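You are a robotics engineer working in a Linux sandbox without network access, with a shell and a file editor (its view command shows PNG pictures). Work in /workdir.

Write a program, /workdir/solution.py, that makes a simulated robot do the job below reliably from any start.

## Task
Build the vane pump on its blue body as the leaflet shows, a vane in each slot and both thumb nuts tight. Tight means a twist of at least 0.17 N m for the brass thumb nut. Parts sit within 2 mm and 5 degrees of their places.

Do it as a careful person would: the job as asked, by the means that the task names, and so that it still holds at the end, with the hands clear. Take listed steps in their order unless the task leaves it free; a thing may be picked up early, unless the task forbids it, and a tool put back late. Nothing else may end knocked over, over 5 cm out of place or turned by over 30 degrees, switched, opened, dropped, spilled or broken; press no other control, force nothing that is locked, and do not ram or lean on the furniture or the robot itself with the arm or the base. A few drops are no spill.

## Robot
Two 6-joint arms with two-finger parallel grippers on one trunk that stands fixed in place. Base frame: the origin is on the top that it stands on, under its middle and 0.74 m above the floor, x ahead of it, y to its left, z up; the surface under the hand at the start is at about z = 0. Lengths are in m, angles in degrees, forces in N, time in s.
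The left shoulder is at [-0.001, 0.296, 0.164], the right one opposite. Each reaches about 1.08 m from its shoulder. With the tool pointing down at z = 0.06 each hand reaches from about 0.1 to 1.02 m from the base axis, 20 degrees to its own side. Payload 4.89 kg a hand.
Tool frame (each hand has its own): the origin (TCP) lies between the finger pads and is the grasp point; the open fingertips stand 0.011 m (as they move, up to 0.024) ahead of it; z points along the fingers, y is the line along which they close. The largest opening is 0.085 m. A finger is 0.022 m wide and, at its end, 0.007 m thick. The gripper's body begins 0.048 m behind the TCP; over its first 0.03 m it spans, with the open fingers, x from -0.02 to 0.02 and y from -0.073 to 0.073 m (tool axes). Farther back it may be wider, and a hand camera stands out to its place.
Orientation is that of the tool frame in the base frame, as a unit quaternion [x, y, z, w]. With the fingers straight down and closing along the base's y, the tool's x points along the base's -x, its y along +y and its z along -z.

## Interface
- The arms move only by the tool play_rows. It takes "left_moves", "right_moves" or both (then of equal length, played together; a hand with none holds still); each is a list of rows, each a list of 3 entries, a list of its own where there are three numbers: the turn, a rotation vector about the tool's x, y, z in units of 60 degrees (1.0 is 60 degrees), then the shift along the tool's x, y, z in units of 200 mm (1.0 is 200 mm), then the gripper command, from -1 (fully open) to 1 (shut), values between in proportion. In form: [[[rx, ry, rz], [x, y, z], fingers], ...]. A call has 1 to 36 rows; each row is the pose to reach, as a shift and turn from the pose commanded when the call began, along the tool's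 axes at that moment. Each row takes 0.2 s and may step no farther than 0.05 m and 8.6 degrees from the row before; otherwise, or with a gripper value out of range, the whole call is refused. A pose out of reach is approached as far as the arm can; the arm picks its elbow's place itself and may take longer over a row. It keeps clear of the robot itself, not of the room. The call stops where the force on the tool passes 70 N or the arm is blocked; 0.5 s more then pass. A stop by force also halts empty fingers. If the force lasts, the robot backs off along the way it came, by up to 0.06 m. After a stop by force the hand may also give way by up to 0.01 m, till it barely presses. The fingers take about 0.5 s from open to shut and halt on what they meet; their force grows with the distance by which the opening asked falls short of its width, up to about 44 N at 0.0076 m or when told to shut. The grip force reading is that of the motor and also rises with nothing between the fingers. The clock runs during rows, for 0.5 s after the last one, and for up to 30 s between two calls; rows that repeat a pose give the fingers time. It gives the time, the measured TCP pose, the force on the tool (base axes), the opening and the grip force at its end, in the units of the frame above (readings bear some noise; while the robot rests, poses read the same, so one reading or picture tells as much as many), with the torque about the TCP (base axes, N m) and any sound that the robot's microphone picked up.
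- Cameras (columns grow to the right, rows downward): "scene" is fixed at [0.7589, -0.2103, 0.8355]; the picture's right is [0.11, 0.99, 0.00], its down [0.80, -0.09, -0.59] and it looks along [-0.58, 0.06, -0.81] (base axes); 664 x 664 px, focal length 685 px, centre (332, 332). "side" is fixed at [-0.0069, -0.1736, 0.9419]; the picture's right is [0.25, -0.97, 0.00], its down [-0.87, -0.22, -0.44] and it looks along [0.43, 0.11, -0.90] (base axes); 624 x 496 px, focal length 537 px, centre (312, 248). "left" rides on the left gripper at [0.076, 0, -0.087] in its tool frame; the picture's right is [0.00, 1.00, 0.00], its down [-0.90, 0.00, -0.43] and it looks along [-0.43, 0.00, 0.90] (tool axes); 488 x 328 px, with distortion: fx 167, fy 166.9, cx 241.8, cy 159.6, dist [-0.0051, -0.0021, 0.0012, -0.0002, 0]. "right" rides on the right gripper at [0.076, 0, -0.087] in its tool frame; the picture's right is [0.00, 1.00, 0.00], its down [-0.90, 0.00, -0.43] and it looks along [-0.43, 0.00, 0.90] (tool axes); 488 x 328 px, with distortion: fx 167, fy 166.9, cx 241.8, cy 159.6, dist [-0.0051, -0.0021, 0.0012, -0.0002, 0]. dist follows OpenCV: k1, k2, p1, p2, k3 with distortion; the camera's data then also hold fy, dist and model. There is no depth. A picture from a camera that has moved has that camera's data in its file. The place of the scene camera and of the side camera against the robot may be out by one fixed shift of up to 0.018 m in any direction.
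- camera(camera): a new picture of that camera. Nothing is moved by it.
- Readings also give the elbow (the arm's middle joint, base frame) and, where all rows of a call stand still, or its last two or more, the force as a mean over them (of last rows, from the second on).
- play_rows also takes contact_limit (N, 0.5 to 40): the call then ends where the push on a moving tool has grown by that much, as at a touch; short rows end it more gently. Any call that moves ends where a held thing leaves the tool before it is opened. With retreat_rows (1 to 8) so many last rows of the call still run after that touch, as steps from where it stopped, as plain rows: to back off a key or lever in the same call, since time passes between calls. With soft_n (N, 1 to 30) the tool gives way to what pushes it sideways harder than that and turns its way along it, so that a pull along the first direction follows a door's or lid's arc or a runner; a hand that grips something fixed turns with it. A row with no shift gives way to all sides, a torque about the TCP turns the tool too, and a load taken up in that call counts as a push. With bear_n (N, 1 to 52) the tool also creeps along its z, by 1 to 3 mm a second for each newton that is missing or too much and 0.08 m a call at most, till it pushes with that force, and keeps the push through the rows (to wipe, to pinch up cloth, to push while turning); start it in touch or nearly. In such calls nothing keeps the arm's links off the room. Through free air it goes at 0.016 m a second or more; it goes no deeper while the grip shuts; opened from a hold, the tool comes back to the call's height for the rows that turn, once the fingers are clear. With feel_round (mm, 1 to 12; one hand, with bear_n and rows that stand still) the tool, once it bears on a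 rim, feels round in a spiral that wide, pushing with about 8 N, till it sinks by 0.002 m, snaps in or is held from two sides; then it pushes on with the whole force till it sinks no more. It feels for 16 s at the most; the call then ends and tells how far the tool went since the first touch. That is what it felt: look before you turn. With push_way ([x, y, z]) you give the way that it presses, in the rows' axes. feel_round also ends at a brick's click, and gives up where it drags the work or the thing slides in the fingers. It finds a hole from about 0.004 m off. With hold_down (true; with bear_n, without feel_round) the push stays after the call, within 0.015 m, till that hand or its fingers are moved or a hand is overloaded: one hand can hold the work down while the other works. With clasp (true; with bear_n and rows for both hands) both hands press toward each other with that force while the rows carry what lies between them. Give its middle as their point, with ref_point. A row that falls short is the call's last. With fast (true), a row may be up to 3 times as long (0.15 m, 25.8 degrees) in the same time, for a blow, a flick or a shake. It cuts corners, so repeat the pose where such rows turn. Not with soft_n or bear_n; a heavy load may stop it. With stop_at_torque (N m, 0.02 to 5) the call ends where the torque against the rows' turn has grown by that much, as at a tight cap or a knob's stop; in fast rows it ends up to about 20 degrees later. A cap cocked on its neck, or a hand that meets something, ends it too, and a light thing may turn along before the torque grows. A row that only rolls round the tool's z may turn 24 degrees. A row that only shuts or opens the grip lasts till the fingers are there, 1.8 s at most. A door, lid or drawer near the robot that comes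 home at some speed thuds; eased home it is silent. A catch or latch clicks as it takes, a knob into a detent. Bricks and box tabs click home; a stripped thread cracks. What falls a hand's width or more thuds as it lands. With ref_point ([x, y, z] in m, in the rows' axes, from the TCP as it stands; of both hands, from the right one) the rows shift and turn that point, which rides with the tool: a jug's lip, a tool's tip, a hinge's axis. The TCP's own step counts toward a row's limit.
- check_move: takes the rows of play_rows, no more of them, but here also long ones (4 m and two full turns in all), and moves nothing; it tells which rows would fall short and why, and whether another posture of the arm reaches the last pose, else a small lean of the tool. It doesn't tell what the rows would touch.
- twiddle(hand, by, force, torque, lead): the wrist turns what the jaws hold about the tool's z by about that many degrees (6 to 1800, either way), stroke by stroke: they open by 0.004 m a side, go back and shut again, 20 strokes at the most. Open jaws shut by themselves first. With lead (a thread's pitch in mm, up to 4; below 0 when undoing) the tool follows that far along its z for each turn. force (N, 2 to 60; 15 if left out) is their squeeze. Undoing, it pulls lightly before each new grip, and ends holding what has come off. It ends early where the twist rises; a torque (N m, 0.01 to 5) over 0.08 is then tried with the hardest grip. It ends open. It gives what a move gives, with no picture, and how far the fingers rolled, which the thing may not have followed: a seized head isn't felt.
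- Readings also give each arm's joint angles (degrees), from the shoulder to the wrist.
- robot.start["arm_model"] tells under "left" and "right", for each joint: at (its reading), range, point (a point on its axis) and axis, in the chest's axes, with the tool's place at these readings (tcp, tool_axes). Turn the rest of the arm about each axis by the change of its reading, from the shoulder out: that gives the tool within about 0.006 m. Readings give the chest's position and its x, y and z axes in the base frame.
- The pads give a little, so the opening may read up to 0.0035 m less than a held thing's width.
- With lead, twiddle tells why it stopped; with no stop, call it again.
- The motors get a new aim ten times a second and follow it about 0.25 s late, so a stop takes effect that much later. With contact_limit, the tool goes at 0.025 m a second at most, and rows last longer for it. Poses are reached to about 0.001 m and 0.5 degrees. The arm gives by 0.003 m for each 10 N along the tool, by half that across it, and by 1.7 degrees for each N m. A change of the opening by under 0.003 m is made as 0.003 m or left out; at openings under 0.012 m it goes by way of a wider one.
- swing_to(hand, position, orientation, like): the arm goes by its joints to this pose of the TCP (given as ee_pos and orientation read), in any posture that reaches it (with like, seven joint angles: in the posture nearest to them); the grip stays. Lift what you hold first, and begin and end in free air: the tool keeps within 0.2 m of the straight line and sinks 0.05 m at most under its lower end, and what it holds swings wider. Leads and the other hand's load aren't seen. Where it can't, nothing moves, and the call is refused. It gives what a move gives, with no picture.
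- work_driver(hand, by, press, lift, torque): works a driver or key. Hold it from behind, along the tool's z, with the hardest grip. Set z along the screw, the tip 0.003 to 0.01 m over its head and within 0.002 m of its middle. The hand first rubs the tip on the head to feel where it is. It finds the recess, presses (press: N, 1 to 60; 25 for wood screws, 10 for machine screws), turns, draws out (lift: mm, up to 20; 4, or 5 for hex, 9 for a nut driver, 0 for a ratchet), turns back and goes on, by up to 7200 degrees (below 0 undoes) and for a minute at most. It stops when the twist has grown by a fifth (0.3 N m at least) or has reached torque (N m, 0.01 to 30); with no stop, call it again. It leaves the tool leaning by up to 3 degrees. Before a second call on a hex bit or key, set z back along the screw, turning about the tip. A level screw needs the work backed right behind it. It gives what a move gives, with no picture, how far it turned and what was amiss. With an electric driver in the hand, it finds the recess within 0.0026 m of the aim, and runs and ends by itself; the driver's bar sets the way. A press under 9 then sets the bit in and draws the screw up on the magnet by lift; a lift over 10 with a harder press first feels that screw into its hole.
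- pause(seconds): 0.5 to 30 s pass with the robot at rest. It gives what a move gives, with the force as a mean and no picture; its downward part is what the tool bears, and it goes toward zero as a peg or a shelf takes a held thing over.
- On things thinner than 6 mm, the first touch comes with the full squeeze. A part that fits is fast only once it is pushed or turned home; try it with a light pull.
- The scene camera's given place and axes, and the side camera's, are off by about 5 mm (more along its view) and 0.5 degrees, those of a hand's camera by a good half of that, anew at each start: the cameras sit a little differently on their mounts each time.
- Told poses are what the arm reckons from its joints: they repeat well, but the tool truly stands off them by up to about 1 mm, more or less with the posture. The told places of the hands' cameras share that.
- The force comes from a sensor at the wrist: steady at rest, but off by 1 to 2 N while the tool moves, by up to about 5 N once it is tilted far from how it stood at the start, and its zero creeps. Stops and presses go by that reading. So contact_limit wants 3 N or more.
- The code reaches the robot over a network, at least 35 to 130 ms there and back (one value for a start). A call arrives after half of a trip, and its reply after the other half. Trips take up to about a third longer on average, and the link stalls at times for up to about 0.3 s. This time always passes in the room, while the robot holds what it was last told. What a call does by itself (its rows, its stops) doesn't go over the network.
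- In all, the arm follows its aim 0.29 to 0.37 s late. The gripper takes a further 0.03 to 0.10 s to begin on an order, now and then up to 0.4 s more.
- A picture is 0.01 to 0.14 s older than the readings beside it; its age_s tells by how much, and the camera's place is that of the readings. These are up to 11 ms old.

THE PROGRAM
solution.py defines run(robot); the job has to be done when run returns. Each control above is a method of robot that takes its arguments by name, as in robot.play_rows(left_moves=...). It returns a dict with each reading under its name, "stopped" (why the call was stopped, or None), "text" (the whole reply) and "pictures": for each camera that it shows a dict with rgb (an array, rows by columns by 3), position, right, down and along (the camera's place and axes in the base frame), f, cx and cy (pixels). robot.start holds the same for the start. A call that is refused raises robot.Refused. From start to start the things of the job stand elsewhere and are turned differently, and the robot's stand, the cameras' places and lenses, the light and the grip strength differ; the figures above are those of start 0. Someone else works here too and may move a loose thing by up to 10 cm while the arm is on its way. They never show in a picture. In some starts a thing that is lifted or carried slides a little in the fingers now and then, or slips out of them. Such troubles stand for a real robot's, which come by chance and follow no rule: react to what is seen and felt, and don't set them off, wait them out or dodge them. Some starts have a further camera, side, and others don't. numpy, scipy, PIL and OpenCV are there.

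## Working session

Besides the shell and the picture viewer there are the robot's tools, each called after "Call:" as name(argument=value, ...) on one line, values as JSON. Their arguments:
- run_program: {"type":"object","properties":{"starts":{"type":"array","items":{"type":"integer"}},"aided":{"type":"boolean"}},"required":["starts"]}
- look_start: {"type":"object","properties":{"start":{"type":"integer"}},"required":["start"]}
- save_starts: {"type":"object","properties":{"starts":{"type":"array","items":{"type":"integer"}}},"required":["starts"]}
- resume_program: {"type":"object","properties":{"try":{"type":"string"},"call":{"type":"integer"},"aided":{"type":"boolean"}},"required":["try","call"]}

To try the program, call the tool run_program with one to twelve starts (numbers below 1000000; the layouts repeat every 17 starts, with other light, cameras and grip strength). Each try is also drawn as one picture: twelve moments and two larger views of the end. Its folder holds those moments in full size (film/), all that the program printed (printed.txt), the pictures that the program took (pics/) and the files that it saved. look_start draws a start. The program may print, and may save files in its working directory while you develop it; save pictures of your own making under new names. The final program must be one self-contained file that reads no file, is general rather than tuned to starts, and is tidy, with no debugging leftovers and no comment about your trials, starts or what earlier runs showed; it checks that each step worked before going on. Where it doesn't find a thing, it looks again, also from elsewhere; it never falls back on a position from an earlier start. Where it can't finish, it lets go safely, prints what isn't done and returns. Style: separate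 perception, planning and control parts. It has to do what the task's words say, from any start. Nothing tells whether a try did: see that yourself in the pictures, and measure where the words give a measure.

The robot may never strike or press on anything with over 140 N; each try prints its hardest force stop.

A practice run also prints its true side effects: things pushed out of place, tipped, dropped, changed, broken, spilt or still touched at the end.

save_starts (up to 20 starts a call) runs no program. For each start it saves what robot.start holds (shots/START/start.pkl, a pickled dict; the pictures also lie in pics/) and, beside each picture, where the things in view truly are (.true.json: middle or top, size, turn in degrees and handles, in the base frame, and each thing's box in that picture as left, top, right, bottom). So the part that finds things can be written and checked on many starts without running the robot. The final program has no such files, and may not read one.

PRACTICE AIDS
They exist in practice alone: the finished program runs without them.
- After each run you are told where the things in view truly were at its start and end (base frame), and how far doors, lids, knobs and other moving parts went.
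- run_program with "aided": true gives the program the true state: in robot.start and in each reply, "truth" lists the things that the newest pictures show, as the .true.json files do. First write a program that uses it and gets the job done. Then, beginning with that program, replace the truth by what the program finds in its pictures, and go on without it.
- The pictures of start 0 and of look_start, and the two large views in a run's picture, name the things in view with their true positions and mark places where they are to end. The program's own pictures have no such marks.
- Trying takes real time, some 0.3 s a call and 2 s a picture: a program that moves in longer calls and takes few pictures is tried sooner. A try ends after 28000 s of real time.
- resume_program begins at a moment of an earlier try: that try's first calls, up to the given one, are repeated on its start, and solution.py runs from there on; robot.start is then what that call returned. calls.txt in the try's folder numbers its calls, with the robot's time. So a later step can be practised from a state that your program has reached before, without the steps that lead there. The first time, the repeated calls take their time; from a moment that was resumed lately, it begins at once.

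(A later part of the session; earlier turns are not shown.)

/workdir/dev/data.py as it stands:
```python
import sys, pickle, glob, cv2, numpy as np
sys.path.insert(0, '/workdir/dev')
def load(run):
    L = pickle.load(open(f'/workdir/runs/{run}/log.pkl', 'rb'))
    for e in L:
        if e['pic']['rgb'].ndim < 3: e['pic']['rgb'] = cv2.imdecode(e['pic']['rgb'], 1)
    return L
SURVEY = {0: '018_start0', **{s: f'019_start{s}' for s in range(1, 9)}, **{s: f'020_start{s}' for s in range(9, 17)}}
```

```bash
cd /workdir/dev && cat p3_control.py p4_planning.py
```

```text
# ====================================================================================== CONTROL

DOWN = pose(pitch=180)
FULL_OPENING = 85.0
WRIST_OFFSET, WRIST_LENGTH = 133.3, 242.0
PARKED_HEADING, SWING_RADIUS, SWING_HEIGHT = 160.0, 470.0, 420.0
ROWS_PER_MOVE = 21
PUSH_STEP, SAG_PER_NEWTON, GIVE_PER_NEWTON = 1.5, 0.06, 0.15


class Trouble(Exception):
    """A step didn't go as planned."""


def tool_pose(x, y, z, yaw):
    """The fingers straight down, with the camera looking along yaw."""
    return pose(x, y, z, yaw) @ DOWN


def tool_yaw(tool):
    return float(np.degrees(np.arctan2(-tool[0, 1], tool[1, 1])))


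def at_height(frame, z):
    return shifted(frame, z=z - frame[2, 3])


class Hand:
    """One arm with its gripper and camera. Its poses are in the frame in which its camera's places are told.

    tool is where the hand stands and aim is where it was sent; the two differ a little at every stop.
    """

    def __init__(self, robot, side):
        self.robot, self.side = robot, side
        self.base = np.array(robot.start["arm_model"][side]["point"][0][:2]) * 1000
        self.outward = 1 if side == "left" else -1
        self.mount = Mount()
        self.asked_opening = FULL_OPENING
        self.offsets = []
        self.parked = False
        self.note(robot.start)
        self.aim = self.look().tool

    def note(self, reply):
        self.reply, self.view = reply, None
        self.told = np.eye(4)
        self.told[:3, :3] = Rotation.from_quat(reply[self.side + "_orientation"]).as_matrix()
        self.told[:3, 3] = np.array(reply[self.side + "_ee_pos"]) * 1000
        self.opening = reply[self.side + "_opening"] * 1000
        self.force = np.array(reply[self.side + "_wrist_force"])
        self.moment = np.array(reply[self.side + "_moment"])
        return reply["stopped"] if "stopped" in reply else None

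    @property
    def tool(self):
        return self.view.tool if self.view else shifted(self.told, *np.mean(self.offsets, 0))

    def look(self):
        self.view = View(self.robot.camera(camera=self.side)["pictures"][self.side], self.mount, self.opening)
        self.offsets = self.offsets[-7:] + [place_of(self.view.tool) - place_of(self.told)]
        return self.view

    def follow(self, sent):
        """Keeps the aim where the hand was sent, unless the hand has ended somewhere else."""
        miss, turn = place_of(self.tool) - place_of(sent), turn_of(self.tool @ inverse(sent))
        across, down = (0.25 if length(part) < 1.3 else 1.0 for part in (miss[:2], miss[2]))
        self.aim = shifted(sent, *(miss * [across, across, down]))
        if length(turn) > 0.9:
            self.aim[:3, :3] = self.tool[:3, :3]

    def unturned(self, tool, point):
        """The pose that puts a point of the hand where tool would, sparing the wrist a turn that is too small to make."""
        if length(turn_of(tool @ inverse(self.tool))) > 1.0:
            return tool
        return shifted(self.aim, *(transform(tool, point) - self.tool[:3, :3] @ point - place_of(self.aim)))

    def wrist(self, tool):
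        """Where the wrist is at this pose, seen from the arm's base."""
        return transform(tool, [0, 0, -WRIST_LENGTH])[:2] - self.base

    def heading(self, tool):
        """Where the arm points at this pose."""
        away = self.wrist(tool)
        aside = np.arcsin(min(1.0, WRIST_OFFSET / max(length(away), 1.0)))
        return float(np.degrees(np.arctan2(away[1], away[0]) + self.outward * aside))

    def twist(self, tool):
        """About how far the last joint is from its middle at this pose."""
        return wrapped(tool_yaw(tool) - self.heading(tool))

    def upright(self, x, y, z):
        """The fingers straight down at this place, with the last joint in its middle."""
        return tool_pose(x, y, z, self.heading(tool_pose(x, y, z, 0)))

    def between(self, start, end, step, turn_step):
        """Poses from start to end: round the arm's base where it's in the way, turning as the last joint allows."""
        swing = self.twist(end) - self.twist(start) + self.heading(end) - self.heading(start)
        rest = turn_of(inverse(start) @ pose(yaw=-swing) @ end)
        first, last = (complex(*(frame[:2, 3] - self.base)) for frame in (start, end))
        shares = np.linspace(0, 1, 41)
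        track = first + shares * (last - first)
        if abs(track).min() < min(abs(first), abs(last), 320) - 5:
            track = (np.interp(shares, (0, 1), np.abs([first, last]))
                     * np.exp(1j * np.interp(shares, (0, 1), np.angle([first, last]))))
        rise = end[2, 3] - start[2, 3]
        span = np.hypot(abs(np.diff(track)).max() * 40, rise)
        count = int(max(1, np.ceil(span / step), np.ceil((abs(swing) + length(rest)) / turn_step)))
        poses = []
        for share in np.arange(1, count + 1) / count:
            frame = twisted(pose(yaw=share * swing) @ start, np.r_[0, 0, 0, np.radians(rest * share)])
            spot = np.interp(share, shares, track)
            frame[:3, 3] = self.base[0] + spot.real, self.base[1] + spot.imag, start[2, 3] + share * rise
            poses.append(frame)
        return poses

    def way(self, stations, step, turn_step):
        starts = [self.aim] + list(stations)
        return [frame for start, end in zip(starts, stations) for frame in self.between(start, end, step, turn_step)]

    def rows(self, poses):
        back, turn, rows = inverse(self.aim), np.zeros(3), []
        fingers = float(np.clip(1 - 2 * self.asked_opening / FULL_OPENING, -1, 1))
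        for frame in poses:
            short = turn_of(back @ frame)
            ways_round = [short + laps * 360 * short / max(length(short), 1e-9) for laps in (0, -1, 1)]
            turn = ways_round[int(np.argmin([length(other - turn) for other in ways_round]))]
            rows.append([(turn / 60).round(7).tolist(), (place_of(back @ frame) / 200).round(7).tolist(), fingers])
        return {self.side + "_moves": rows}

    def may_reach(self, tool):
        """A quick look at whether a pose lies within the arm's ring and the last joint's range."""
        return 225 < length(self.wrist(tool)) < 915 and abs(self.twist(tool)) < 168

    def reaches(self, *stations):
        """Whether the arm can go through these poses without meeting the robot or a joint's end."""
        if not all(self.may_reach(tool) for tool in stations):
            return False
        try:
            reply = self.robot.check_move(**self.rows(self.way(stations, 150, 60)))
        except self.robot.Refused:
            return False
        return "fall short" not in reply["text"]

    def play(self, poses, **options):
        """Plays one call; returns why it stopped early, or None."""
        try:
            stopped = self.note(self.robot.play_rows(**self.rows(poses), **options))
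        except self.robot.Refused as refusal:
            raise Trouble(f"a move of the {self.side} arm was refused: {refusal}") from refusal
        self.follow(poses[-1])
        return stopped

    def move(self, *stations, step=40.0):
        """Goes through free air by way of these poses."""
        poses = self.way(stations, step, 7.5)
        poses.append(poses[-1])
        for first in range(0, len(poses), ROWS_PER_MOVE):
            if first and length(place_of(self.aim) - place_of(poses[first])) > 48:
                raise Trouble(f"the {self.side} arm fell behind on its way")
            stopped = self.play(poses[first:first + ROWS_PER_MOVE])
            if stopped:
                raise Trouble(f"the {self.side} arm was {stopped}")
        if length(place_of(self.tool) - place_of(stations[-1])) > 15:
            raise Trouble(f"the {self.side} arm fell short of its aim")

    def travel(self, target, height):
        """Goes up to the height, across, and down to the target."""
        self.move(at_height(self.aim, max(height, self.aim[2, 3])), at_height(target, max(height, target[2, 3])), target)

    def rise(self, by, step=15.0):
        if by > 0.5:
            self.move(shifted(self.aim, z=by), step=step)

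    def rise_to(self, height, step=30.0):
        self.rise(height - self.aim[2, 3], step)

    def feel(self, *stations, limit=5.0, step=4.0):
        """Goes slowly by way of these poses; returns whether a touch ended the way."""
        poses = self.way(stations, step, 4.0)
        poses.append(poses[-1])
        return any(self.play(poses[first:first + 36], contact_limit=limit) for first in range(0, len(poses), 36))

    def push(self, target, force):
        """Goes straight down to the target, or till the push reaches this force, and then eases off.

        A loaded arm creeps outward, so each step steers against that. Returns how far the hand stayed above the target.
        """
        origin, rest, trim = self.aim, self.force, np.zeros(2)
        outward = polar(SAG_PER_NEWTON, self.heading(origin))
        for count in range(1, 40):
            load, miss = self.force - rest, place_of(self.tool) - place_of(target)
            if miss[2] < PUSH_STEP / 3 or load[2] >= force:
                break
            trim -= 0.5 * (miss[:2] - GIVE_PER_NEWTON * load[:2])
            sent = shifted(origin, *(trim - outward * max(load[2], 0)), -PUSH_STEP * count)
            if self.play([sent] * 2):
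                break
            self.aim = sent
            say(self, f"      push {count} miss {(place_of(self.tool) - place_of(target)).round(2)}")  # DEV
        left = self.tool[2, 3] - target[2, 3]
        self.play([shifted(origin, *(trim / 2), self.tool[2, 3] - origin[2, 3])] * 3)
        return left

    def bear(self, force, seconds=2.0, **options):
        """Lets the arm push down by itself with this force, then eases off without lifting."""
        downward = (-self.aim[2, :3]).round(5).tolist()
        self.play([self.aim] * round(seconds / 0.2), bear_n=force, push_way=downward, **options)
        say(self, f"    bearing {force}")  # DEV
        self.play([self.aim] * 6, bear_n=1, push_way=downward)

    def set_opening(self, width):
        if min(width, FULL_OPENING) != self.asked_opening:
            self.asked_opening = min(width, FULL_OPENING)
            self.play([self.aim])

    def screw(self, angle, pitch, torque):
        """Turns what stands between the fingers clockwise; returns why that ended early, or None."""
        stopped = self.note(self.robot.twiddle(hand=self.side, by=angle, lead=pitch, torque=torque))
        self.asked_opening = self.opening
        self.follow(self.aim)
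        return stopped

    def swung(self, heading):
        """The pose high up with the arm pointing this far to its own side."""
        yaw = heading * self.outward
        spot = self.base + polar(SWING_RADIUS, yaw) + polar(WRIST_OFFSET, yaw - 90 * self.outward)
        return tool_pose(*spot, SWING_HEIGHT, yaw)

    def park(self):
        """Swings the arm back, so that its shoulder leaves room for the other hand."""
        if not self.parked:
            heading = max(0.0, self.heading(self.aim) * self.outward)
            self.move(at_height(self.aim, max(self.aim[2, 3], 190)), self.swung(heading), self.swung(PARKED_HEADING))
            self.parked = True

    def unpark(self):
        if self.parked:
            self.parked = False
            self.move(self.swung(0))


# ====================================================================================== PLANNING

CLEAR_HEIGHT = 116.0
LOOK_HEIGHT, TRAVEL_HEIGHT, SURVEY_HEIGHT = 136.0, 150.0, 200.0
SHUT_TIPS = 23.5
FRONT_LIMIT = 400.0


@dataclass(frozen=True, eq=False)
class Kind:
    """How a sort of part is gripped and seated."""
    name: str
    solid: Solid
    width: float
    grip_height: float
    grip_yaws: tuple
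    symmetry: int
    spread: tuple
    room: float = 16.0
    drop: int = 0

    @property
    def thin(self):
        return self.width < 15

    def grasp(self, yaw, lean):
        """The tool's pose in the part's frame."""
        return pose(z=self.grip_height, yaw=yaw, pitch=lean) @ pose(z=fingertips(self.width)) @ DOWN

    @property
    def opening(self):
        return min(self.width + self.room, FULL_OPENING)


ALL_ROUND = tuple(range(0, 360, 30))
DOWELS = Kind("dowel", DOWEL, 7.8, 34.0, ALL_ROUND, 0, ROUND)
SHAFTS = Kind("shaft", SHAFT, 12.0, 76.0, ALL_ROUND, 60, (10, 10, 0, 0, 0, 2))
RINGS = Kind("cam ring", RING, 80.0, 12.0, (155, 335, 72.5, 252.5, 145, 325, 165, 345), 360, FLAT)
ROTORS = Kind("rotor", ROTOR, 53.4, 18.0, ALL_ROUND[1::2], 60, FLAT, drop=16)
VANES = Kind("vane", VANE, 4.9, 16.0, (0, 180), 180, (10, 10, 0, 0, 0, 2), room=12.0, drop=19)
COVERS = Kind("cover", COVER, 27.5, 13.0, ALL_ROUND, 360, FLAT, room=20.0)
NUTS = Kind("thumb nut", NUT, 21.4, 9.0, ALL_ROUND, 0, ROUND)


@dataclass(frozen=True, eq=False)
class Step:
    """One part to fit, in the body's frame: its seat, the height at which its foot first meets the pump,
    the height from which on it is guided, and the spot on its top that tells whether it is home."""
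    name: str
    kind: Kind
    seat: np.ndarray
    entry: float
    guided: float
    spot: tuple


def leaflet_steps():
    steps = [Step(f"dowel {n + 1}", DOWELS, pose(*hole, DOWEL_FOOT), BODY_TOP, BODY_TOP - 1.4, (0, 0, 48))
             for n, hole in enumerate(DOWEL_HOLES)]
    steps += [Step("shaft", SHAFTS, pose(z=SHAFT_FOOT), BODY_TOP, BODY_TOP - 15, (0, 0, 96)),
              Step("cam ring", RINGS, pose(z=BODY_TOP), STUD_TOP, BODY_TOP + 4, (*polar(35, 252), 26)),
              Step("rotor", ROTORS, pose(z=BODY_TOP), SHAFT_FOOT + 96, RING_TOP - 6, (*polar(28, 90), 26))]
    steps += [Step(f"vane {n + 1}", VANES, pose(*polar(VANE_CIRCLE, 60 * n), BODY_TOP, 60 * n), RING_TOP, RING_TOP - 5,
                   (7, 0, 26)) for n in range(6)]
    steps += [Step("cover", COVERS, pose(z=RING_TOP), SHAFT_FOOT + 96, RING_TOP + 3, (*polar(30, 252), 9))]
    steps += [Step(f"thumb nut {n + 1}", NUTS, pose(*stud, COVER_TOP), STUD_TOP, STUD_TOP - 1.5, (0, 0, 21))
              for n, stud in enumerate(STUDS)]
    return steps


@functools.lru_cache(maxsize=None)
def gripper_shape(opening):
    """The gripper's corners, and the planes of its convex pieces."""
    pieces = gripper_hulls(opening) + [CAMERA_HOUSING]
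    return np.vstack(pieces), [np.unique(ConvexHull(piece).equations.round(6), axis=0) for piece in pieces]


def clearance(tool, opening, obstacles):
    """About how far the gripper stays from the bench and from these (solid, pose) pairs."""
    corners, hulls = gripper_shape(round(opening))
    corners = transform(tool, corners)
    gap = corners[:, 2].min()
    for solid, place in obstacles:
        if length((place_of(place) - place_of(tool))[:2]) < solid.radius + 180:
            points = transform(inverse(tool) @ place, solid.points)
            gap = min(gap, solid.distance(transform(inverse(place), corners)).min(),
                      *((points @ planes[:, :3].T + planes[:, 3]).max(1).min() for planes in hulls))
    return float(gap)


def awkwardness(hand, tool):
    """Lower for an easy wrist, and for a hand that keeps back from what stands at the bench's far side."""
    front = transform(tool, gripper_shape(40)[0])[:, 0].max()
    return abs(hand.twist(tool)) / 60 + max(0.0, front - FRONT_LIMIT) / 15


def grasps(hand, kind, place, obstacles, leans):
    """The grasps of a part that touch nothing known, the easiest first."""
    found = []
    for yaw, lean in itertools.product(kind.grip_yaws, leans):
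        grasp = kind.grasp(yaw, lean)
        if hand.may_reach(place @ grasp) and clearance(place @ grasp, kind.opening, [(kind.solid, place)]) > 1.5:
            gap = clearance(place @ grasp, kind.opening, obstacles)
            if gap > 1.5:
                found.append((awkwardness(hand, place @ grasp) + max(0.0, 7 - gap) + abs(lean), grasp))
    return [grasp for _, grasp in sorted(found, key=lambda option: option[0])]


def seatings(hand, kind, seat, grasp, pump):
    """The turns of a seat at which the hand has room to let go, each with the height that the part is then above it."""
    turned = [seat @ pose(yaw=yaw) for yaw in range(0, 360, kind.symmetry or 30)]
    for place in sorted(turned, key=lambda place: awkwardness(hand, place @ grasp)):
        if hand.may_reach(place @ grasp):
            for height in range(kind.drop + 1):
                tool = shifted(place, z=height) @ grasp
                if min(clearance(tool, opening, pump) for opening in (kind.width, kind.opening)) > 1.5:
                    yield inverse(seat) @ place, height
                    break


@dataclass
class Plan:
    """A hand, its pose in the part's frame, the seat's turn, and the height above the seat at which it lets go."""
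    hand: Hand
    grasp: np.ndarray
    turn: np.ndarray
    drop: float


def carrying_height(tool, place):
    """The tool's height at which the foot of the part that it holds passes over everything."""
    return max(TRAVEL_HEIGHT, CLEAR_HEIGHT + tool[2, 3] - place[2, 3])


def plan_transfer(hand, kind, place, seat, obstacles, leans):
    """A grasp with which this hand can both take the part and seat it, or None."""
    for grasp in grasps(hand, kind, place, obstacles, leans)[:16]:
        height = carrying_height(place @ grasp, place)
        ways = list(itertools.islice(seatings(hand, kind, seat, grasp, obstacles), 3))
        if ways and hand.reaches(at_height(place @ grasp, height), shifted(place @ grasp, z=-2)):
            for turn, drop in ways:
                tool = shifted(seat @ turn, z=drop) @ grasp
                if hand.reaches(at_height(tool, height), tool):
                    return Plan(hand, grasp, turn, drop)
    return None


def plan_touch(hand, spot, obstacles):
    """The tool's pose with the shut fingertips on this spot, or None."""
    options = []
    for yaw, lean in itertools.product(range(0, 360, 15), (0, 8, 16)):
        tool = pose(*spot, yaw, lean) @ pose(z=SHUT_TIPS) @ DOWN
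        if hand.may_reach(tool):
            gap = clearance(shifted(tool, z=5 + lean / 4), 0, obstacles)
            if gap > 1.5:
                options.append((awkwardness(hand, tool) + max(0.0, 4 - gap) + lean, tool))
    tools = [tool for _, tool in sorted(options, key=lambda option: option[0])]
    return next((tool for tool in tools[:40] if hand.reaches(at_height(tool, TRAVEL_HEIGHT), tool)), None)


def viewpoints(hand, spot, height, yaws=ALL_ROUND):
    """The poses within reach from which the hand's camera sees this spot on the bench, the easiest first."""
    options = [(awkwardness(hand, tool) + abs(ahead - 50) / 20, tool) for yaw in yaws for ahead in (50, -10, 110)
               for tool in [tool_pose(*(spot + polar(ahead, yaw)), height, yaw)] if hand.may_reach(tool)]
    return (tool for _, tool in sorted(options, key=lambda option: option[0])[:8] if hand.reaches(tool))


def calibration_poses(hand, spot):
    """Poses round a spot with the wrist turned three ways, which show where the camera sits on the tool."""
    for twist, ahead in ((-110, 0), (-110, 60), (0, 60), (0, 0), (110, 0), (110, 60)):
        yaw = hand.heading(tool_pose(*spot, 0, 0)) + twist
        away = spot + polar(ahead, yaw) - hand.base
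        tool = tool_pose(*(hand.base + away * max(1.0, 260 / length(away))), LOOK_HEIGHT, yaw)
        if hand.reaches(tool):
            yield tool


def free_spots(hands, body, near, obstacles):
    """Spots on the bench near the pump with room for a part and the hand, the nearest to a place first."""
    spots = [np.array([x, body[1, 3] + y]) for x in range(180, 401, 40) for y in range(-280, 281, 40)]
    spots = [spot for spot in spots if all(290 < length(spot - hand.base) < 860 for hand in hands)
             and all(solid.distance(transform(inverse(place), [[*spot, 3]]))[0] > 55 for solid, place in obstacles)]
    return sorted(spots, key=lambda spot: length(spot - near))
```

```bash
cd /workdir/dev && cat p5_job.py devlog.py t4.py
```

```text
# ====================================================================================== THE JOB

LEANS = [(0,), (-8, 8, -16, 16), (-24, 24, -32, 32, -40, 40, -48, 48)]
THREAD_PITCH, NUT_TORQUE, NUT_TIGHT = 1.25, 0.25, 0.19


class Lost(Trouble):
    """A part isn't where it was thought to be."""


@dataclass(eq=False)
class Part:
    """A part on the bench; slot is its pose in the holder while it stands there."""
    kind: Kind
    place: np.ndarray
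    slot: np.ndarray = None


class Bench:
    """What is known of where things are. Each hand has its own pose of the body."""

    def __init__(self):
        self.bodies = {}
        self.holder = None
        self.parts = []
        self.fitted = {}

    def pump(self):
        return [(BODY, ORIGIN)] + list(self.fitted.values())

    def kit(self):
        return [(HOLDER, ORIGIN)] + [(part.kind.solid, part.slot) for part in self.parts if part.slot is not None]

    def set_holder(self, place):
        self.holder = place
        for part in self.parts:
            if part.slot is not None:
                part.place = place @ part.slot

    def loose(self, but=()):
        things = [(part.kind.solid, part.place) for part in self.parts if part not in but and part.place is not None]
        return things + ([] if self.holder is None or HOLDER in but else [(HOLDER, self.holder)])

    def things(self, hand, but=()):
        return [(solid, self.bodies[hand] @ place) for solid, place in self.pump()] + self.loose(but)


class Job:
    def __init__(self, robot):
        self.hands = [Hand(robot, "left"), Hand(robot, "right")]
        self.hand = self.hands[0]
        self.bench = Bench()
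        self.steps = leaflet_steps()
        self.done = []

    @property
    def body(self):
        return self.bench.bodies[self.hand]

    def things(self, *but):
        return self.bench.things(self.hand, but)

    def use(self, hand):
        for other in self.hands:
            if other is not hand:
                other.park()
        hand.unpark()
        self.hand = hand

    # ---- finding things

    def look_over(self, spot, height, yaws=ALL_ROUND):
        tool = next(viewpoints(self.hand, spot, height, yaws), None)
        if tool is None:
            return []
        self.hand.set_opening(FULL_OPENING)
        self.hand.travel(tool, TRAVEL_HEIGHT)
        return [self.hand.look()]

    def sweep(self, x, ys, height):
        return [view for y in ys for view in self.look_over(np.array([x, y]), height, (-90, 90))]

    def calibrate(self, guess):
        hand, views = self.hand, []
        for tool in calibration_poses(hand, place_of(guess)[:2]):
            hand.move(tool) if views else hand.travel(tool, TRAVEL_HEIGHT)
            views.append(hand.look())
        if len(views) < 4:
            return
        guess = search_poses([(BODY, ORIGIN)], views[2:3], place_of(guess), 30, yaw_of(guess) + np.arange(-4, 5, 2), 1)[0][1]
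        fit = fit_pose([(BODY, ORIGIN)], guess, views, reaches=(5, 4, 3) + WIDE, calibrate=True)
        hand.mount.calibrated = True
        fit = fit_pose([(BODY, ORIGIN)], fit.pose, views, reaches=NARROW, calibrate=True)
        dev("calibrated", hand.side, len(views), show(fit.pose), round(fit.score, 2), hand.mount.error.round(4))  # DEV
        if fit.score > 0.45:
            self.bench.bodies[hand] = fit.pose

    def survey(self):
        bench = self.bench
        for hand in sorted(self.hands, key=lambda hand: -hand.tool[1, 3] * hand.outward):
            hand.park()
        self.use(self.hands[0])
        views = self.sweep(290, range(850, -451, -130), SURVEY_HEIGHT)
        body = find_poses([(BODY, ORIGIN)], views, 360)[0]
        self.calibrate(body.pose)
        views = [view for view in views if abs(view.middle[1] - self.body[1, 3]) < 500]
        bench.parts = [Part(kind, None, slot) for kind, slots in
                       ((DOWELS, HOLDER_DOWELS), (SHAFTS, [HOLDER_SHAFT]), (VANES, HOLDER_VANES)) for slot in slots]
        bench.parts += [Part(kind, None) for kind in (ROTORS, COVERS, RINGS, NUTS, NUTS)]
        fit = find_poses(bench.kit(), views, 360, FLAT, self.things())[0]
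        dev("kit", show(fit.pose), round(fit.score, 2))  # DEV
        bench.set_holder(fit.pose)
        for part in bench.parts:
            if part.place is None:
                self.pick_out(part, views)
        for hand in self.hands[1:]:
            if hand.may_reach(hand.upright(*place_of(body.pose))):
                guess = self.body
                self.use(hand)
                self.calibrate(guess)
        self.hands.sort(key=lambda hand: hand not in bench.bodies)
        self.use(self.hand if self.hand in bench.bodies else self.hands[0])

    def pick_out(self, part, views):
        kind = part.kind
        fits = find_poses([(kind.solid, ORIGIN)], views, kind.symmetry, kind.spread, self.things(part), 8)
        fits = [fit for fit in fits if length(place_of(fit.pose) - place_of(self.body)) < 520]
        dev("found", kind.name, [(place_of(f.pose)[:2].round(), round(f.score, 2)) for f in fits[:3]])  # DEV
        if fits and fits[0].score > (0.65 if kind is NUTS else 0.42):
            part.place, part.slot = fits[0].pose, None
            return True
        return False

    def search(self, part):
        spot = place_of(part.place if part.place is not None else self.body)[:2]
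        for offsets, height in (([(0, 0)], 180), ([(0, -120), (0, 120)], 180)):
            views = [view for offset in offsets for view in self.look_over(spot + offset, height)]
            if part.slot is not None:
                self.bench.holder = None
                fit = find_poses(self.bench.kit(), views, 360)[0]
                dev("kit", show(fit.pose), round(fit.score, 2))  # DEV
                self.bench.set_holder(fit.pose)
                if fit.score > 0.4:
                    return
            elif self.pick_out(part, views):
                return
        raise Trouble(f"the {part.kind.name} wasn't found")

    def locate(self, part):
        """Looks at a part from the hand's place and corrects its pose."""
        view, bench = self.hand.look(), self.bench
        if part.slot is not None:
            standing = [other for other in bench.parts if other.slot is not None]
            fit = fit_pose(bench.kit(), bench.holder, [view], FLAT, self.things(HOLDER, *standing))
            if fit.score > 0.35:
                bench.set_holder(fit.pose)
        else:
            fit = fit_pose([(part.kind.solid, ORIGIN)], part.place, [view], part.kind.spread, self.things(part))
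            if fit.score > 0.35:
                part.place = fit.pose
        dev("  located", view.index, show(part.place), round(fit.score, 2), round(fit.seen), true_note(part.kind, part.place))  # DEV
        if fit.score <= 0.35:
            raise Lost(f"the {part.kind.name} isn't at its place")

    # ---- moving a part

    def plan(self, step, part, leans):
        for hand in sorted(self.bench.bodies, key=lambda hand: hand is not self.hand):
            things = self.bench.things(hand, [part])
            if hand is self.hand or grasps(hand, part.kind, part.place, things, leans):
                self.use(hand)
                plan = plan_transfer(hand, part.kind, part.place, self.body @ step.seat, things, leans)
                if plan:
                    dev("  plan", hand.side, "grasp", show(plan.grasp @ DOWN), "turn", round(yaw_of(plan.turn)), "drop", plan.drop)  # DEV
                    return plan
        return None

    def take(self, part, plan):
        hand, kind = self.hand, part.kind
        hand.set_opening(kind.opening)
        hand.travel(at_height(part.place @ plan.grasp, LOOK_HEIGHT + 8), TRAVEL_HEIGHT)
        self.locate(part)
        above = kind.solid.height - kind.grip_height + 8
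        if above + (part.place @ plan.grasp)[2, 3] < LOOK_HEIGHT - 10:
            if hand.feel(shifted(part.place @ plan.grasp, z=above), limit=7):
                raise Trouble(f"something is in the way above the {kind.name}")
            self.locate(part)
        tool = hand.unturned(part.place @ plan.grasp, np.array([0, 0, SHUT_TIPS]))
        if hand.feel(shifted(tool, z=above - 4), tool, limit=6):
            say(hand, "blocked")  # DEV
            raise Trouble(f"the fingers met something beside the {kind.name}")
        hand.set_opening(0)
        say(hand, "shut")  # DEV
        if not self.holds(kind):
            raise Lost(f"the {kind.name} isn't between the fingers")
        plan.grasp = centred(kind, inverse(part.place) @ hand.tool)
        self.recheck_grasp(kind, plan, (1, 0.3, 0, 0, 0, 2), [part])
        self.bench.parts.remove(part)
        height = carrying_height(hand.tool, hand.tool @ inverse(plan.grasp))
        hand.rise(16, step=6)
        hand.rise_to(height)

    def holds(self, kind):
        return -3.6 < self.hand.opening - kind.width < 2.0

    def recheck_grasp(self, kind, plan, spread, but=()):
        view = self.hand.look()
        grip = pose(z=kind.grip_height, yaw=tool_yaw(plan.grasp))
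        spread = spread[:5] + (spread[5] * bool(kind.spread[5]),)
        start = view.tool @ inverse(plan.grasp) @ grip
        fit = fit_pose([(kind.solid, inverse(grip))], start, [view], spread, self.things(*but))
        dev("  in hand", view.index, show(inverse(start) @ fit.pose), round(fit.score, 2), round(fit.seen), true_note(kind, start @ inverse(grip)))  # DEV
        LOG[view.index]["notes"].append(("held", kind.name, plan.grasp.copy(), self.body, {k.name: v[1] for k, v in self.bench.fitted.items()}))  # DEV
        if not kind.thin and fit.score > 0.35:
            plan.grasp = grip @ inverse(fit.pose) @ view.tool

    def foot(self, plan):
        return self.hand.tool @ inverse(plan.grasp)

    def insert(self, step, plan):
        hand, kind = self.hand, step.kind
        seat = self.body @ step.seat @ plan.turn

        def tool(height):
            return hand.unturned(at_height(seat, height) @ plan.grasp, place_of(inverse(plan.grasp)))

        above = at_height(seat, 111) @ plan.grasp
        hand.move(at_height(above, hand.aim[2, 3]), above)
        hand.feel(tool(step.entry + 7), limit=6)
        for attempt in range(3):
            if not self.holds(kind):
                raise Lost(f"the {kind.name} has slipped out")
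            self.recheck_grasp(kind, plan, (3, 0.3, 3, 0.5, 4, 3))
            refit = fit_pose(self.bench.pump(), self.body, [hand.view], FLAT, [(kind.solid, self.foot(plan))], NARROW)  # DEV
            dev("  pump seen", show(inverse(self.body) @ refit.pose), round(refit.score, 2), round(refit.seen))  # DEV
            touched = hand.feel(tool(step.entry + 2), limit=6)
            dev("  before entry", touched, show(inverse(seat) @ self.foot(plan)))  # DEV
            if kind is DOWELS:
                hand.push(tool(step.entry - 4), 5)
            else:
                touched = hand.feel(tool(step.entry + 1), tool(seat[2, 3] + (plan.drop or -2)), limit=6, step=3)
            say(hand, f"inserted {touched} foot {show(inverse(seat) @ self.foot(plan))}")  # DEV
            if self.foot(plan)[2, 3] > step.guided:
                hand.look()  # DEV
                hand.bear(10, soft_n=1)
                say(hand, f"borne foot {show(inverse(seat) @ self.foot(plan))}")  # DEV
            if self.foot(plan)[2, 3] > step.guided:
                hand.look()  # DEV
                hand.bear(12, feel_round=3)
                say(hand, f"felt round foot {show(inverse(seat) @ self.foot(plan))}")  # DEV
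            if self.foot(plan)[2, 3] <= step.guided:
                if kind is DOWELS:
                    hand.push(tool(seat[2, 3] + 3), 28)
                return
            hand.rise(step.entry + 7 - self.foot(plan)[2, 3], step=6)
            hand.move(tool(step.entry + 7))
        raise Trouble(f"the {kind.name} doesn't go in")

    def let_go(self, kind):
        hand = self.hand
        hand.set_opening(kind.opening)
        say(hand, "opened")  # DEV
        hand.rise_to(max(LOOK_HEIGHT + 8, hand.aim[2, 3] + 28), step=15)

    def restand(self, part):
        """Stands a part on a free spot from which it can be taken better."""
        kind = part.kind
        for leans in LEANS:
            for hand in list(self.bench.bodies):
                things = self.bench.things(hand, [part])
                if not grasps(hand, kind, part.place, things, leans):
                    continue
                self.use(hand)
                for spot in free_spots(self.bench.bodies, self.body, place_of(part.place)[:2], things)[:6]:
                    loose_kind = dataclasses.replace(kind, symmetry=30, drop=0)
                    plan = plan_transfer(hand, loose_kind, part.place, pose(*spot), things, leans)
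                    if plan:
                        dev("  restand", hand.side, spot, "grasp", show(plan.grasp @ DOWN))  # DEV
                        self.take(part, plan)
                        seat = pose(*spot) @ plan.turn
                        hand.move(at_height(seat @ plan.grasp, hand.aim[2, 3]), shifted(seat, z=40) @ plan.grasp)
                        hand.feel(shifted(seat, z=-1) @ plan.grasp, limit=3.5, step=3)
                        say(hand, f"stood {show(self.foot(plan))}")  # DEV
                        self.bench.parts.insert(0, Part(kind, at_height(self.foot(plan), 0)))
                        self.bench.parts[0].place = pose(*place_of(self.foot(plan))[:2], 0, yaw_of(self.foot(plan)))
                        self.let_go(kind)
                        return
        raise Trouble(f"the {kind.name} is out of reach")

    # ---- making sure

    def inspect(self, step):
        """Looks at a part in its seat and notes how it sits."""
        solid, place = self.bench.fitted.pop(step)
        view = self.hand.look()
        spread = tuple(min(s, limit) for s, limit in zip(step.kind.spread, (0.5, 0.5, 0, 0, 0, 3)))
        fit = fit_pose([(solid, ORIGIN)], self.body @ place, [view], spread, self.things(), NARROW)
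        dev("  inspected", view.index, show(inverse(self.body @ place) @ fit.pose), round(fit.score, 2), round(fit.seen), true_note(step.kind, self.body @ place))  # DEV
        self.bench.fitted[step] = solid, place

    def press_home(self, step):
        """Sets the shut fingertips on a part and presses till it is down; returns how far it stays above its seat."""
        hand = self.hand
        spot = transform(self.body @ step.seat, step.spot)
        tool = plan_touch(hand, spot, self.things())
        if tool is None:
            raise Trouble(f"the {step.name} can't be reached to press it home")
        hand.set_opening(0)
        hand.move(at_height(tool, hand.aim[2, 3]))
        tool = hand.unturned(tool, np.array([0, 0, SHUT_TIPS]))
        hand.feel(shifted(tool, z=15 if step.kind is DOWELS else 4), limit=5)
        proud = hand.push(shifted(tool, z=-4), 50 if step.kind is DOWELS else 8) - 4
        say(hand, f"pressed, proud {proud:.2f}")  # DEV
        hand.rise_to(LOOK_HEIGHT + 8)
        return proud

    def tighten(self):
        hand = self.hand
        for _ in range(3):
            stopped = hand.screw(1800, THREAD_PITCH, NUT_TORQUE)
            say(hand, "screwed")  # DEV
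            if stopped:
                break
        hand.play([hand.aim] * 4)
        rest = hand.moment[2]
        hand.set_opening(0)
        for _ in range(12):
            hand.play([hand.aim @ pose(yaw=1.5)] * 5)
            say(hand, f"tried {hand.moment[2] - rest:.2f}")  # DEV
            if hand.moment[2] - rest > 0.215:
                break

    def fit(self, step):
        for attempt in range(5):
            part = next(part for part in self.bench.parts if part.kind is step.kind)
            dev("==", step.name, attempt)  # DEV
            try:
                if part.place is None:
                    self.search(part)
                plan = self.plan(step, part, LEANS[0]) or self.plan(step, part, LEANS[1])
                if plan is None:
                    self.restand(part)
                    continue
                self.take(part, plan)
                self.insert(step, plan)
                if step.kind is NUTS:
                    self.tighten()
                self.let_go(step.kind)
                self.bench.fitted[step] = step.kind.solid, step.seat @ plan.turn
                proud = self.press_home(step)
                self.hand.set_opening(FULL_OPENING)
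                self.inspect(step)
                if proud > 1.6:
                    raise Trouble(f"the {step.name} stands {proud:.1f} mm above its seat")
                return
            except Trouble as trouble:
                say(self.hand, f"TROUBLE {trouble}")  # DEV
                self.hand.look()  # DEV
                dev(TRUTH[0])  # DEV
                if part not in self.bench.parts:
                    self.look_over(place_of(self.hand.tool)[:2], 180)  # DEV
                    dev(TRUTH[0])  # DEV
                    raise
                self.let_go(step.kind)
                self.search(part)
        raise Trouble(f"the {step.name} couldn't be fitted")


def centred(kind, grasp):
    """The grasp once the shut fingers have brought the part to their middle and in line with their pads."""
    grip = pose(z=kind.grip_height, yaw=180 * round(tool_yaw(grasp) / 180) if kind is VANES else tool_yaw(grasp))
    tool = inverse(grip) @ grasp
    return grip @ pose(tool[0, 3], 0, tool[2, 3], pitch=np.degrees(np.arctan2(-tool[0, 2], -tool[2, 2]))) @ DOWN


def run(robot):
    robot = _Spy(robot)  # DEV
    job = Job(robot)
    try:
        job.survey()
        for step in job.steps:
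            job.fit(step)
            job.done.append(step)
    except Trouble as trouble:
        print(f"Stopped: {trouble}. Not done: {', '.join(step.name for step in job.steps if step not in job.done)}.")
    except Exception:  # DEV
        print(traceback.format_exc())  # DEV
    save_log()  # DEV


# ---- development only
import pickle, time as _time, traceback
LOG = []
TRUTH = [None]
_note = Hand.note
def _logged_note(self, reply):
    self.last_text = reply.get("text", "")
    return _note(self, reply)
Hand.note = _logged_note
def log_picture(side, r, opening, mount):
    pic = dict(r["pictures"][side])
    pic["rgb"] = cv2.imencode(".png", pic["rgb"])[1]
    LOG.append(dict(side=side, pic=pic, opening=opening, mount=None if mount is None else mount.error.copy(),
                    calibrated=mount is not None and mount.calibrated, truth=r.get("truth"), notes=[], time=r.get("time_s")))
    TRUTH[0] = r.get("truth")
class _Spy:
    def __init__(self, robot):
        self._robot, self.hands = robot, {}
    def __getattr__(self, name):
        return getattr(self._robot, name)
    def camera(self, camera):
        r = self._robot.camera(camera=camera)
        hand = self.hands.get(camera)
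        log_picture(camera, r, hand.opening if hand else None, hand.mount if hand else None)
        return r
_init = Hand.__init__
def _logged_init(self, robot, side):
    robot.hands[side] = self
    _init(self, robot, side)
Hand.__init__ = _logged_init
_vinit = View.__init__
def _logged_vinit(self, *a, **k):
    _vinit(self, *a, **k)
    self.index = len(LOG) - 1
View.__init__ = _logged_vinit
DEV = open("dev.txt", "w")
def dev(*a):
    print(*a, file=DEV, flush=True)
def say(hand, what):
    r = hand.reply
    extra = [l for l in r.get("text", "").split("\n") if not l.startswith(("left_", "right_", "chest", "time", "left joints", "right joints"))]
    dev(f"{r['time_s']:7.1f} {hand.side[0]} {what}: p={place_of(hand.tool).round(2)} yaw={tool_yaw(hand.tool):.2f} F={hand.force} M={hand.moment} w={hand.opening:.1f} g={r[hand.side + '_finger_force']}", [e[:200] for e in extra] or "")
def show(frame):
    return f"{place_of(frame).round(2)} {Rotation.from_matrix(frame[:3,:3]).as_euler('ZYX', degrees=True).round(2)}"
def save_log():
    pickle.dump(LOG, open("log.pkl", "wb"))
np.set_printoptions(suppress=True, linewidth=200)
NAMES = {"dowel": "pump dowel", "shaft": "hex drive shaft", "cam ring": "black cam ring", "rotor": "slotted rotor", "vane": "carbon vane", "cover": "pump cover", "thumb nut": "brass thumb nut"}
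def true_note(kind, place):
    things = [t for t in TRUTH[0] or [] if t["name"] == NAMES[kind.name]]
    if not things: return "T-"
    mid = transform(place, [0, 2.75 if kind.name in ("cam ring", "cover") else 0, kind.solid.height / 2])
    t = min(things, key=lambda t: length(np.array(t["centre"]) * 1000 - mid))
    return f"T d={(np.array(t['centre']) * 1000 - mid).round(1)} yaw={wrapped(t['yaw'] - yaw_of(place), kind.symmetry or 1):.0f} tilt={t['tilt']}"
from data import *
from lib import *
import time
np.set_printoptions(suppress=True, linewidth=200)
N={"dowel": "pump dowel", "shaft": "hex drive shaft", "cam ring": "black cam ring", "rotor": "slotted rotor", "vane": "carbon vane", "cover": "pump cover", "thumb nut": "brass thumb nut"}
SOL={"dowel":DOWEL,"shaft":SHAFT,"cam ring":RING,"rotor":ROTOR,"vane":VANE,"cover":COVER,"thumb nut":NUT}
UP=ORIGIN;SIDE=pose(pitch=90);OVER=pose(pitch=180)
ATT={"dowel":[(UP,0),(SIDE,180)],"shaft":[(UP,60),(SIDE,360)],"cam ring":[(UP,360),(OVER,360)],"rotor":[(UP,60),(SIDE,180)],"vane":[(UP,180),(pose(roll=90),180),(SIDE,180)],"cover":[(UP,360),(OVER,360)],"thumb nut":[(UP,0),(OVER,0),(SIDE,360)]}
def mk(e):
    m=Mount(); m.error=e['mount'].copy(); m.calibrated=True
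    return View(e['pic'],m,e['opening'])
def tplace(k,t):
    p=pose(*(np.array(t['centre'])*1000),t['yaw'])
    return p@pose(0,-2.75 if k in('cam ring','cover') else 0,-SOL[k].height/2)
def events(run):
    L=load(run); lying=[]
    for i,e in enumerate(L):
        for n in e['notes']:
            if n[0]=='drop': yield L,i,n
if __name__=='__main__':
  for run in sys.argv[1:]:
    lying=[]; saved=[]
    for L,i,(_,k,first,spot,body,holder) in events(run):
        views=[mk(e) for e in L[first:i+1]]
        if not views or not L[i]['truth']: continue
        before=[t for t in L[first-1]['truth'] or [] if t['name']==N[k]]
        now=[t for t in L[i]['truth'] if t['name']==N[k]]
        moved=max(now,key=lambda t:min([length(np.array(t['centre'])-b['centre']) for b in before] or [1]))
        others=[(BODY,body),(HOLDER,holder)]+lying
        for kk,nn in N.items():
            others+=[(SOL[kk],tplace(kk,t)) for t in L[i]['truth'] if t['name']==nn and t is not moved and t['tilt']<4]
        slots={'dowel':HOLDER_DOWELS,'shaft':[HOLDER_SHAFT],'vane':HOLDER_VANES}.get(k,[])
        t0=time.time()
        areas=[(spot,170,0),(place_of(holder)[:2],85,14),(place_of(body)[:2],70,7.5),(place_of(body)[:2],55,40)]
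        fits=find_fallen(SOL[k],ATT[k],views,areas,others,[holder@s for s in slots])
        c=np.array(moved['centre'])*1000
        err=lambda f: length(transform(f.pose,SOL[k].middle+[0,2.75*(k in('cam ring','cover')),0])-c)
        good=[f for f in fits if err(f)<4.5]; bad=[f for f in fits if err(f)>=7]
        g=good[0] if good else None
        print(run[4:],first,k,c.round().astype(int),moved['tilt'],'dist',round(length(c[:2]-spot)),'| true',g and f'{g.score:.2f} n{g.seen:.0f} e{err(g):.1f} tilt{tilt_of(g.pose):.0f}','| false',bad and f'{bad[0].score:.2f} n{bad[0].seen:.0f} {transform(bad[0].pose,SOL[k].middle).round()} t{tilt_of(bad[0].pose):.0f}',f'{time.time()-t0:.0f}s','' if g and g is fits[0] else '<<<<',flush=True)
        if g and moved['tilt']>=4: lying.append((SOL[k],g.pose)); saved.append((k,g.pose,[(next(n for n,v in [*SOL.items(),('body',BODY),('holder',HOLDER)] if v is s),p) for s,p in others]))
    pickle.dump(saved,open(f'/tmp/lying_{run}.pkl','wb'))
```

```bash
cd /workdir && ls; ls tries 2>/dev/null | tail -30; cat dev/data.py dev/dz.py dev/v.sh dev/e7.py; ls /tmp/lying_* 2>/dev/null
```

```text
dev
pics
runs
shots
solution.py
start0
import sys, pickle, glob, cv2, numpy as np
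sys.path.insert(0, '/workdir/dev')
def load(run):
    L = pickle.load(open(f'/workdir/runs/{run}/log.pkl', 'rb'))
    for e in L:
        if e['pic']['rgb'].ndim < 3: e['pic']['rgb'] = cv2.imdecode(e['pic']['rgb'], 1)
    return L
SURVEY = {0: '018_start0', **{s: f'019_start{s}' for s in range(1, 9)}, **{s: f'020_start{s}' for s in range(9, 17)}}
from data import *
import lib
from lib import *
def mk(e):
    m=Mount(); m.error=e['mount'].copy(); m.calibrated=True
    return View(e['pic'],m,e['opening'])
def crop(e,xyz,half=30,z=3):
    v=mk(e); u=v.project(np.array([xyz],float))[0]
    im=cv2.copyMakeBorder(e['pic']['rgb'],200,200,200,200,0)
    x,y=np.clip(np.round(u),-100,550).astype(int)+200
    c=im[y-half:y+half,x-half:x+half]
    if c.shape[:2]!=(2*half,2*half): c=np.zeros((2*half,2*half,3),np.uint8)
    return cv2.resize(c,None,fx=z,fy=z,interpolation=cv2.INTER_CUBIC)
if __name__=='__main__':
    cases=[('029_start12',55,(197,-78,18)),('029_start12',49,(179,-29,3)),('029_start14',66,(350,-198,7)),('029_start2',58,(248,-22,18)),('029_start5',46,(200,-1,7)),('029_start5',58,(248,15,12)),('029_start9',34,(337,-28,11)),('029_start9',58,(213,-66,10)),('029_start9',46,(186,-227,27)),('029_start2',34,(504,110,11)),('029_start15',75,(238,-194,38)),('029_start5',28,(279,28,51))]
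    Ls={}
    rows=[]
    for r,i,p in cases:
        L=Ls.setdefault(r,load(r))
        rows.append(np.hstack([crop(L[i+k],p,33,3) for k in range(3)]))
    cv2.imwrite('/tmp/a.png',np.vstack([np.hstack(rows[i:i+2]) for i in range(0,12,2)])[...,::-1])
#!/bin/bash
# usage: v.sh run [from-pattern] [to-pattern]
cat /workdir/runs/$1/dev.txt | grep -v "^\[{" | grep -v "  push " | sed 's/: p=.* F=/ F=/; s/array//g; s/ M=\[[^]]*\]//; s/  */ /g; s/\[ /[/g; s/ \]/]/g' | cut -c1-${W:-170} | if [ -n "$2" ]; then sed -n "/$2/,/${3:-zzzz}/p"; else cat; fi


def run(robot):
    robot = _Spy(robot)
    job = Job(robot)
    try:
        job.survey()
        rng = np.random.default_rng(int(abs(job.body[0, 3] * 1000 + job.bench.holder[1, 3] * 77)))
        by = {s.kind: s for s in job.steps}
        kinds = [NUTS, NUTS, [COVERS, RINGS, ROTORS][rng.integers(3)], VANES, VANES, DOWELS, VANES, SHAFTS, DOWELS]
        for kind in kinds:
            try:
                parts = [p for p in job.bench.parts if p.kind is kind]
                part = parts[rng.integers(len(parts))]
                plan = job.plan(by[kind], part, LEANS[0])
                if not plan: continue
                origin = part.place.copy()
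                job.take(part, plan)
                hand = job.hand
                share = rng.choice([0, 0, 0.3, 0.5, 0.95])
                height = rng.choice([38, 38, 116]) if share < 0.4 and not (share and kind.thin) else 116
                goal = place_of(job.body @ by[kind].seat) - place_of(origin)
                hand.move(shifted(hand.aim, z=height - job.foot(plan)[2, 3]))
                if share:
                    poses = hand.between(hand.aim, shifted(hand.aim, goal[0] * share, goal[1] * share), 25, 7)
                    rows = hand.rows(poses)
                    for row in rows[hand.side + "_moves"][-2:]: row[2] = -0.3 if kind.thin else -1
                    hand.note(robot.play_rows(**rows)); hand.follow(poses[-1])
                    hand.asked_opening = 50
                hand.set_opening(FULL_OPENING)
                spot = place_of(hand.tool)[:2]
                first = len(LOG)
                hand.rise_to(160)
                y0 = hand.heading(hand.tool)
                for yaw in (-120, 0, 120):
                    job.look_over(spot, LOOK_HEIGHT, (y0 + yaw,))
                things = [t for t in TRUTH[0] if t["name"] == NAMES[kind.name] and t["centre"][2] < 0.12]
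                dev("DROP", kind.name, share, height, spot.round(), "pics", first, len(LOG), [(np.round(np.array(t["centre"]) * 1000).astype(int).tolist(), t["tilt"]) for t in things if t["tilt"] > 3 or not kind.thin])
                LOG[-1]["notes"].append(("drop", kind.name, first, spot, job.body, job.bench.holder))
            except Trouble as trouble:
                dev("TROUBLE", trouble)
                job.hand.asked_opening = 0
                job.hand.set_opening(kind.opening)
                job.hand.rise_to(160)
    except Exception:
        print(traceback.format_exc())
    save_log()
/tmp/lying_029_start12.pkl
/tmp/lying_029_start14.pkl
/tmp/lying_029_start15.pkl
/tmp/lying_029_start2.pkl
/tmp/lying_029_start5.pkl
/tmp/lying_029_start9.pkl
```

```bash
cd /workdir/dev && python dz.py && ls ../runs | tail -30
```

```text
020_start13
020_start14
020_start15
020_start16
020_start9
021_start1
021_start2
022_start1
023_start1
024_start1
024_start2
025_start1
026_start1
027_start1
027_start2
028_start10
028_start3
028_start4
028_start5
028_start6
028_start7
028_start8
028_start9
029_start1
029_start12
029_start14
029_start15
029_start2
029_start5
029_start9
```

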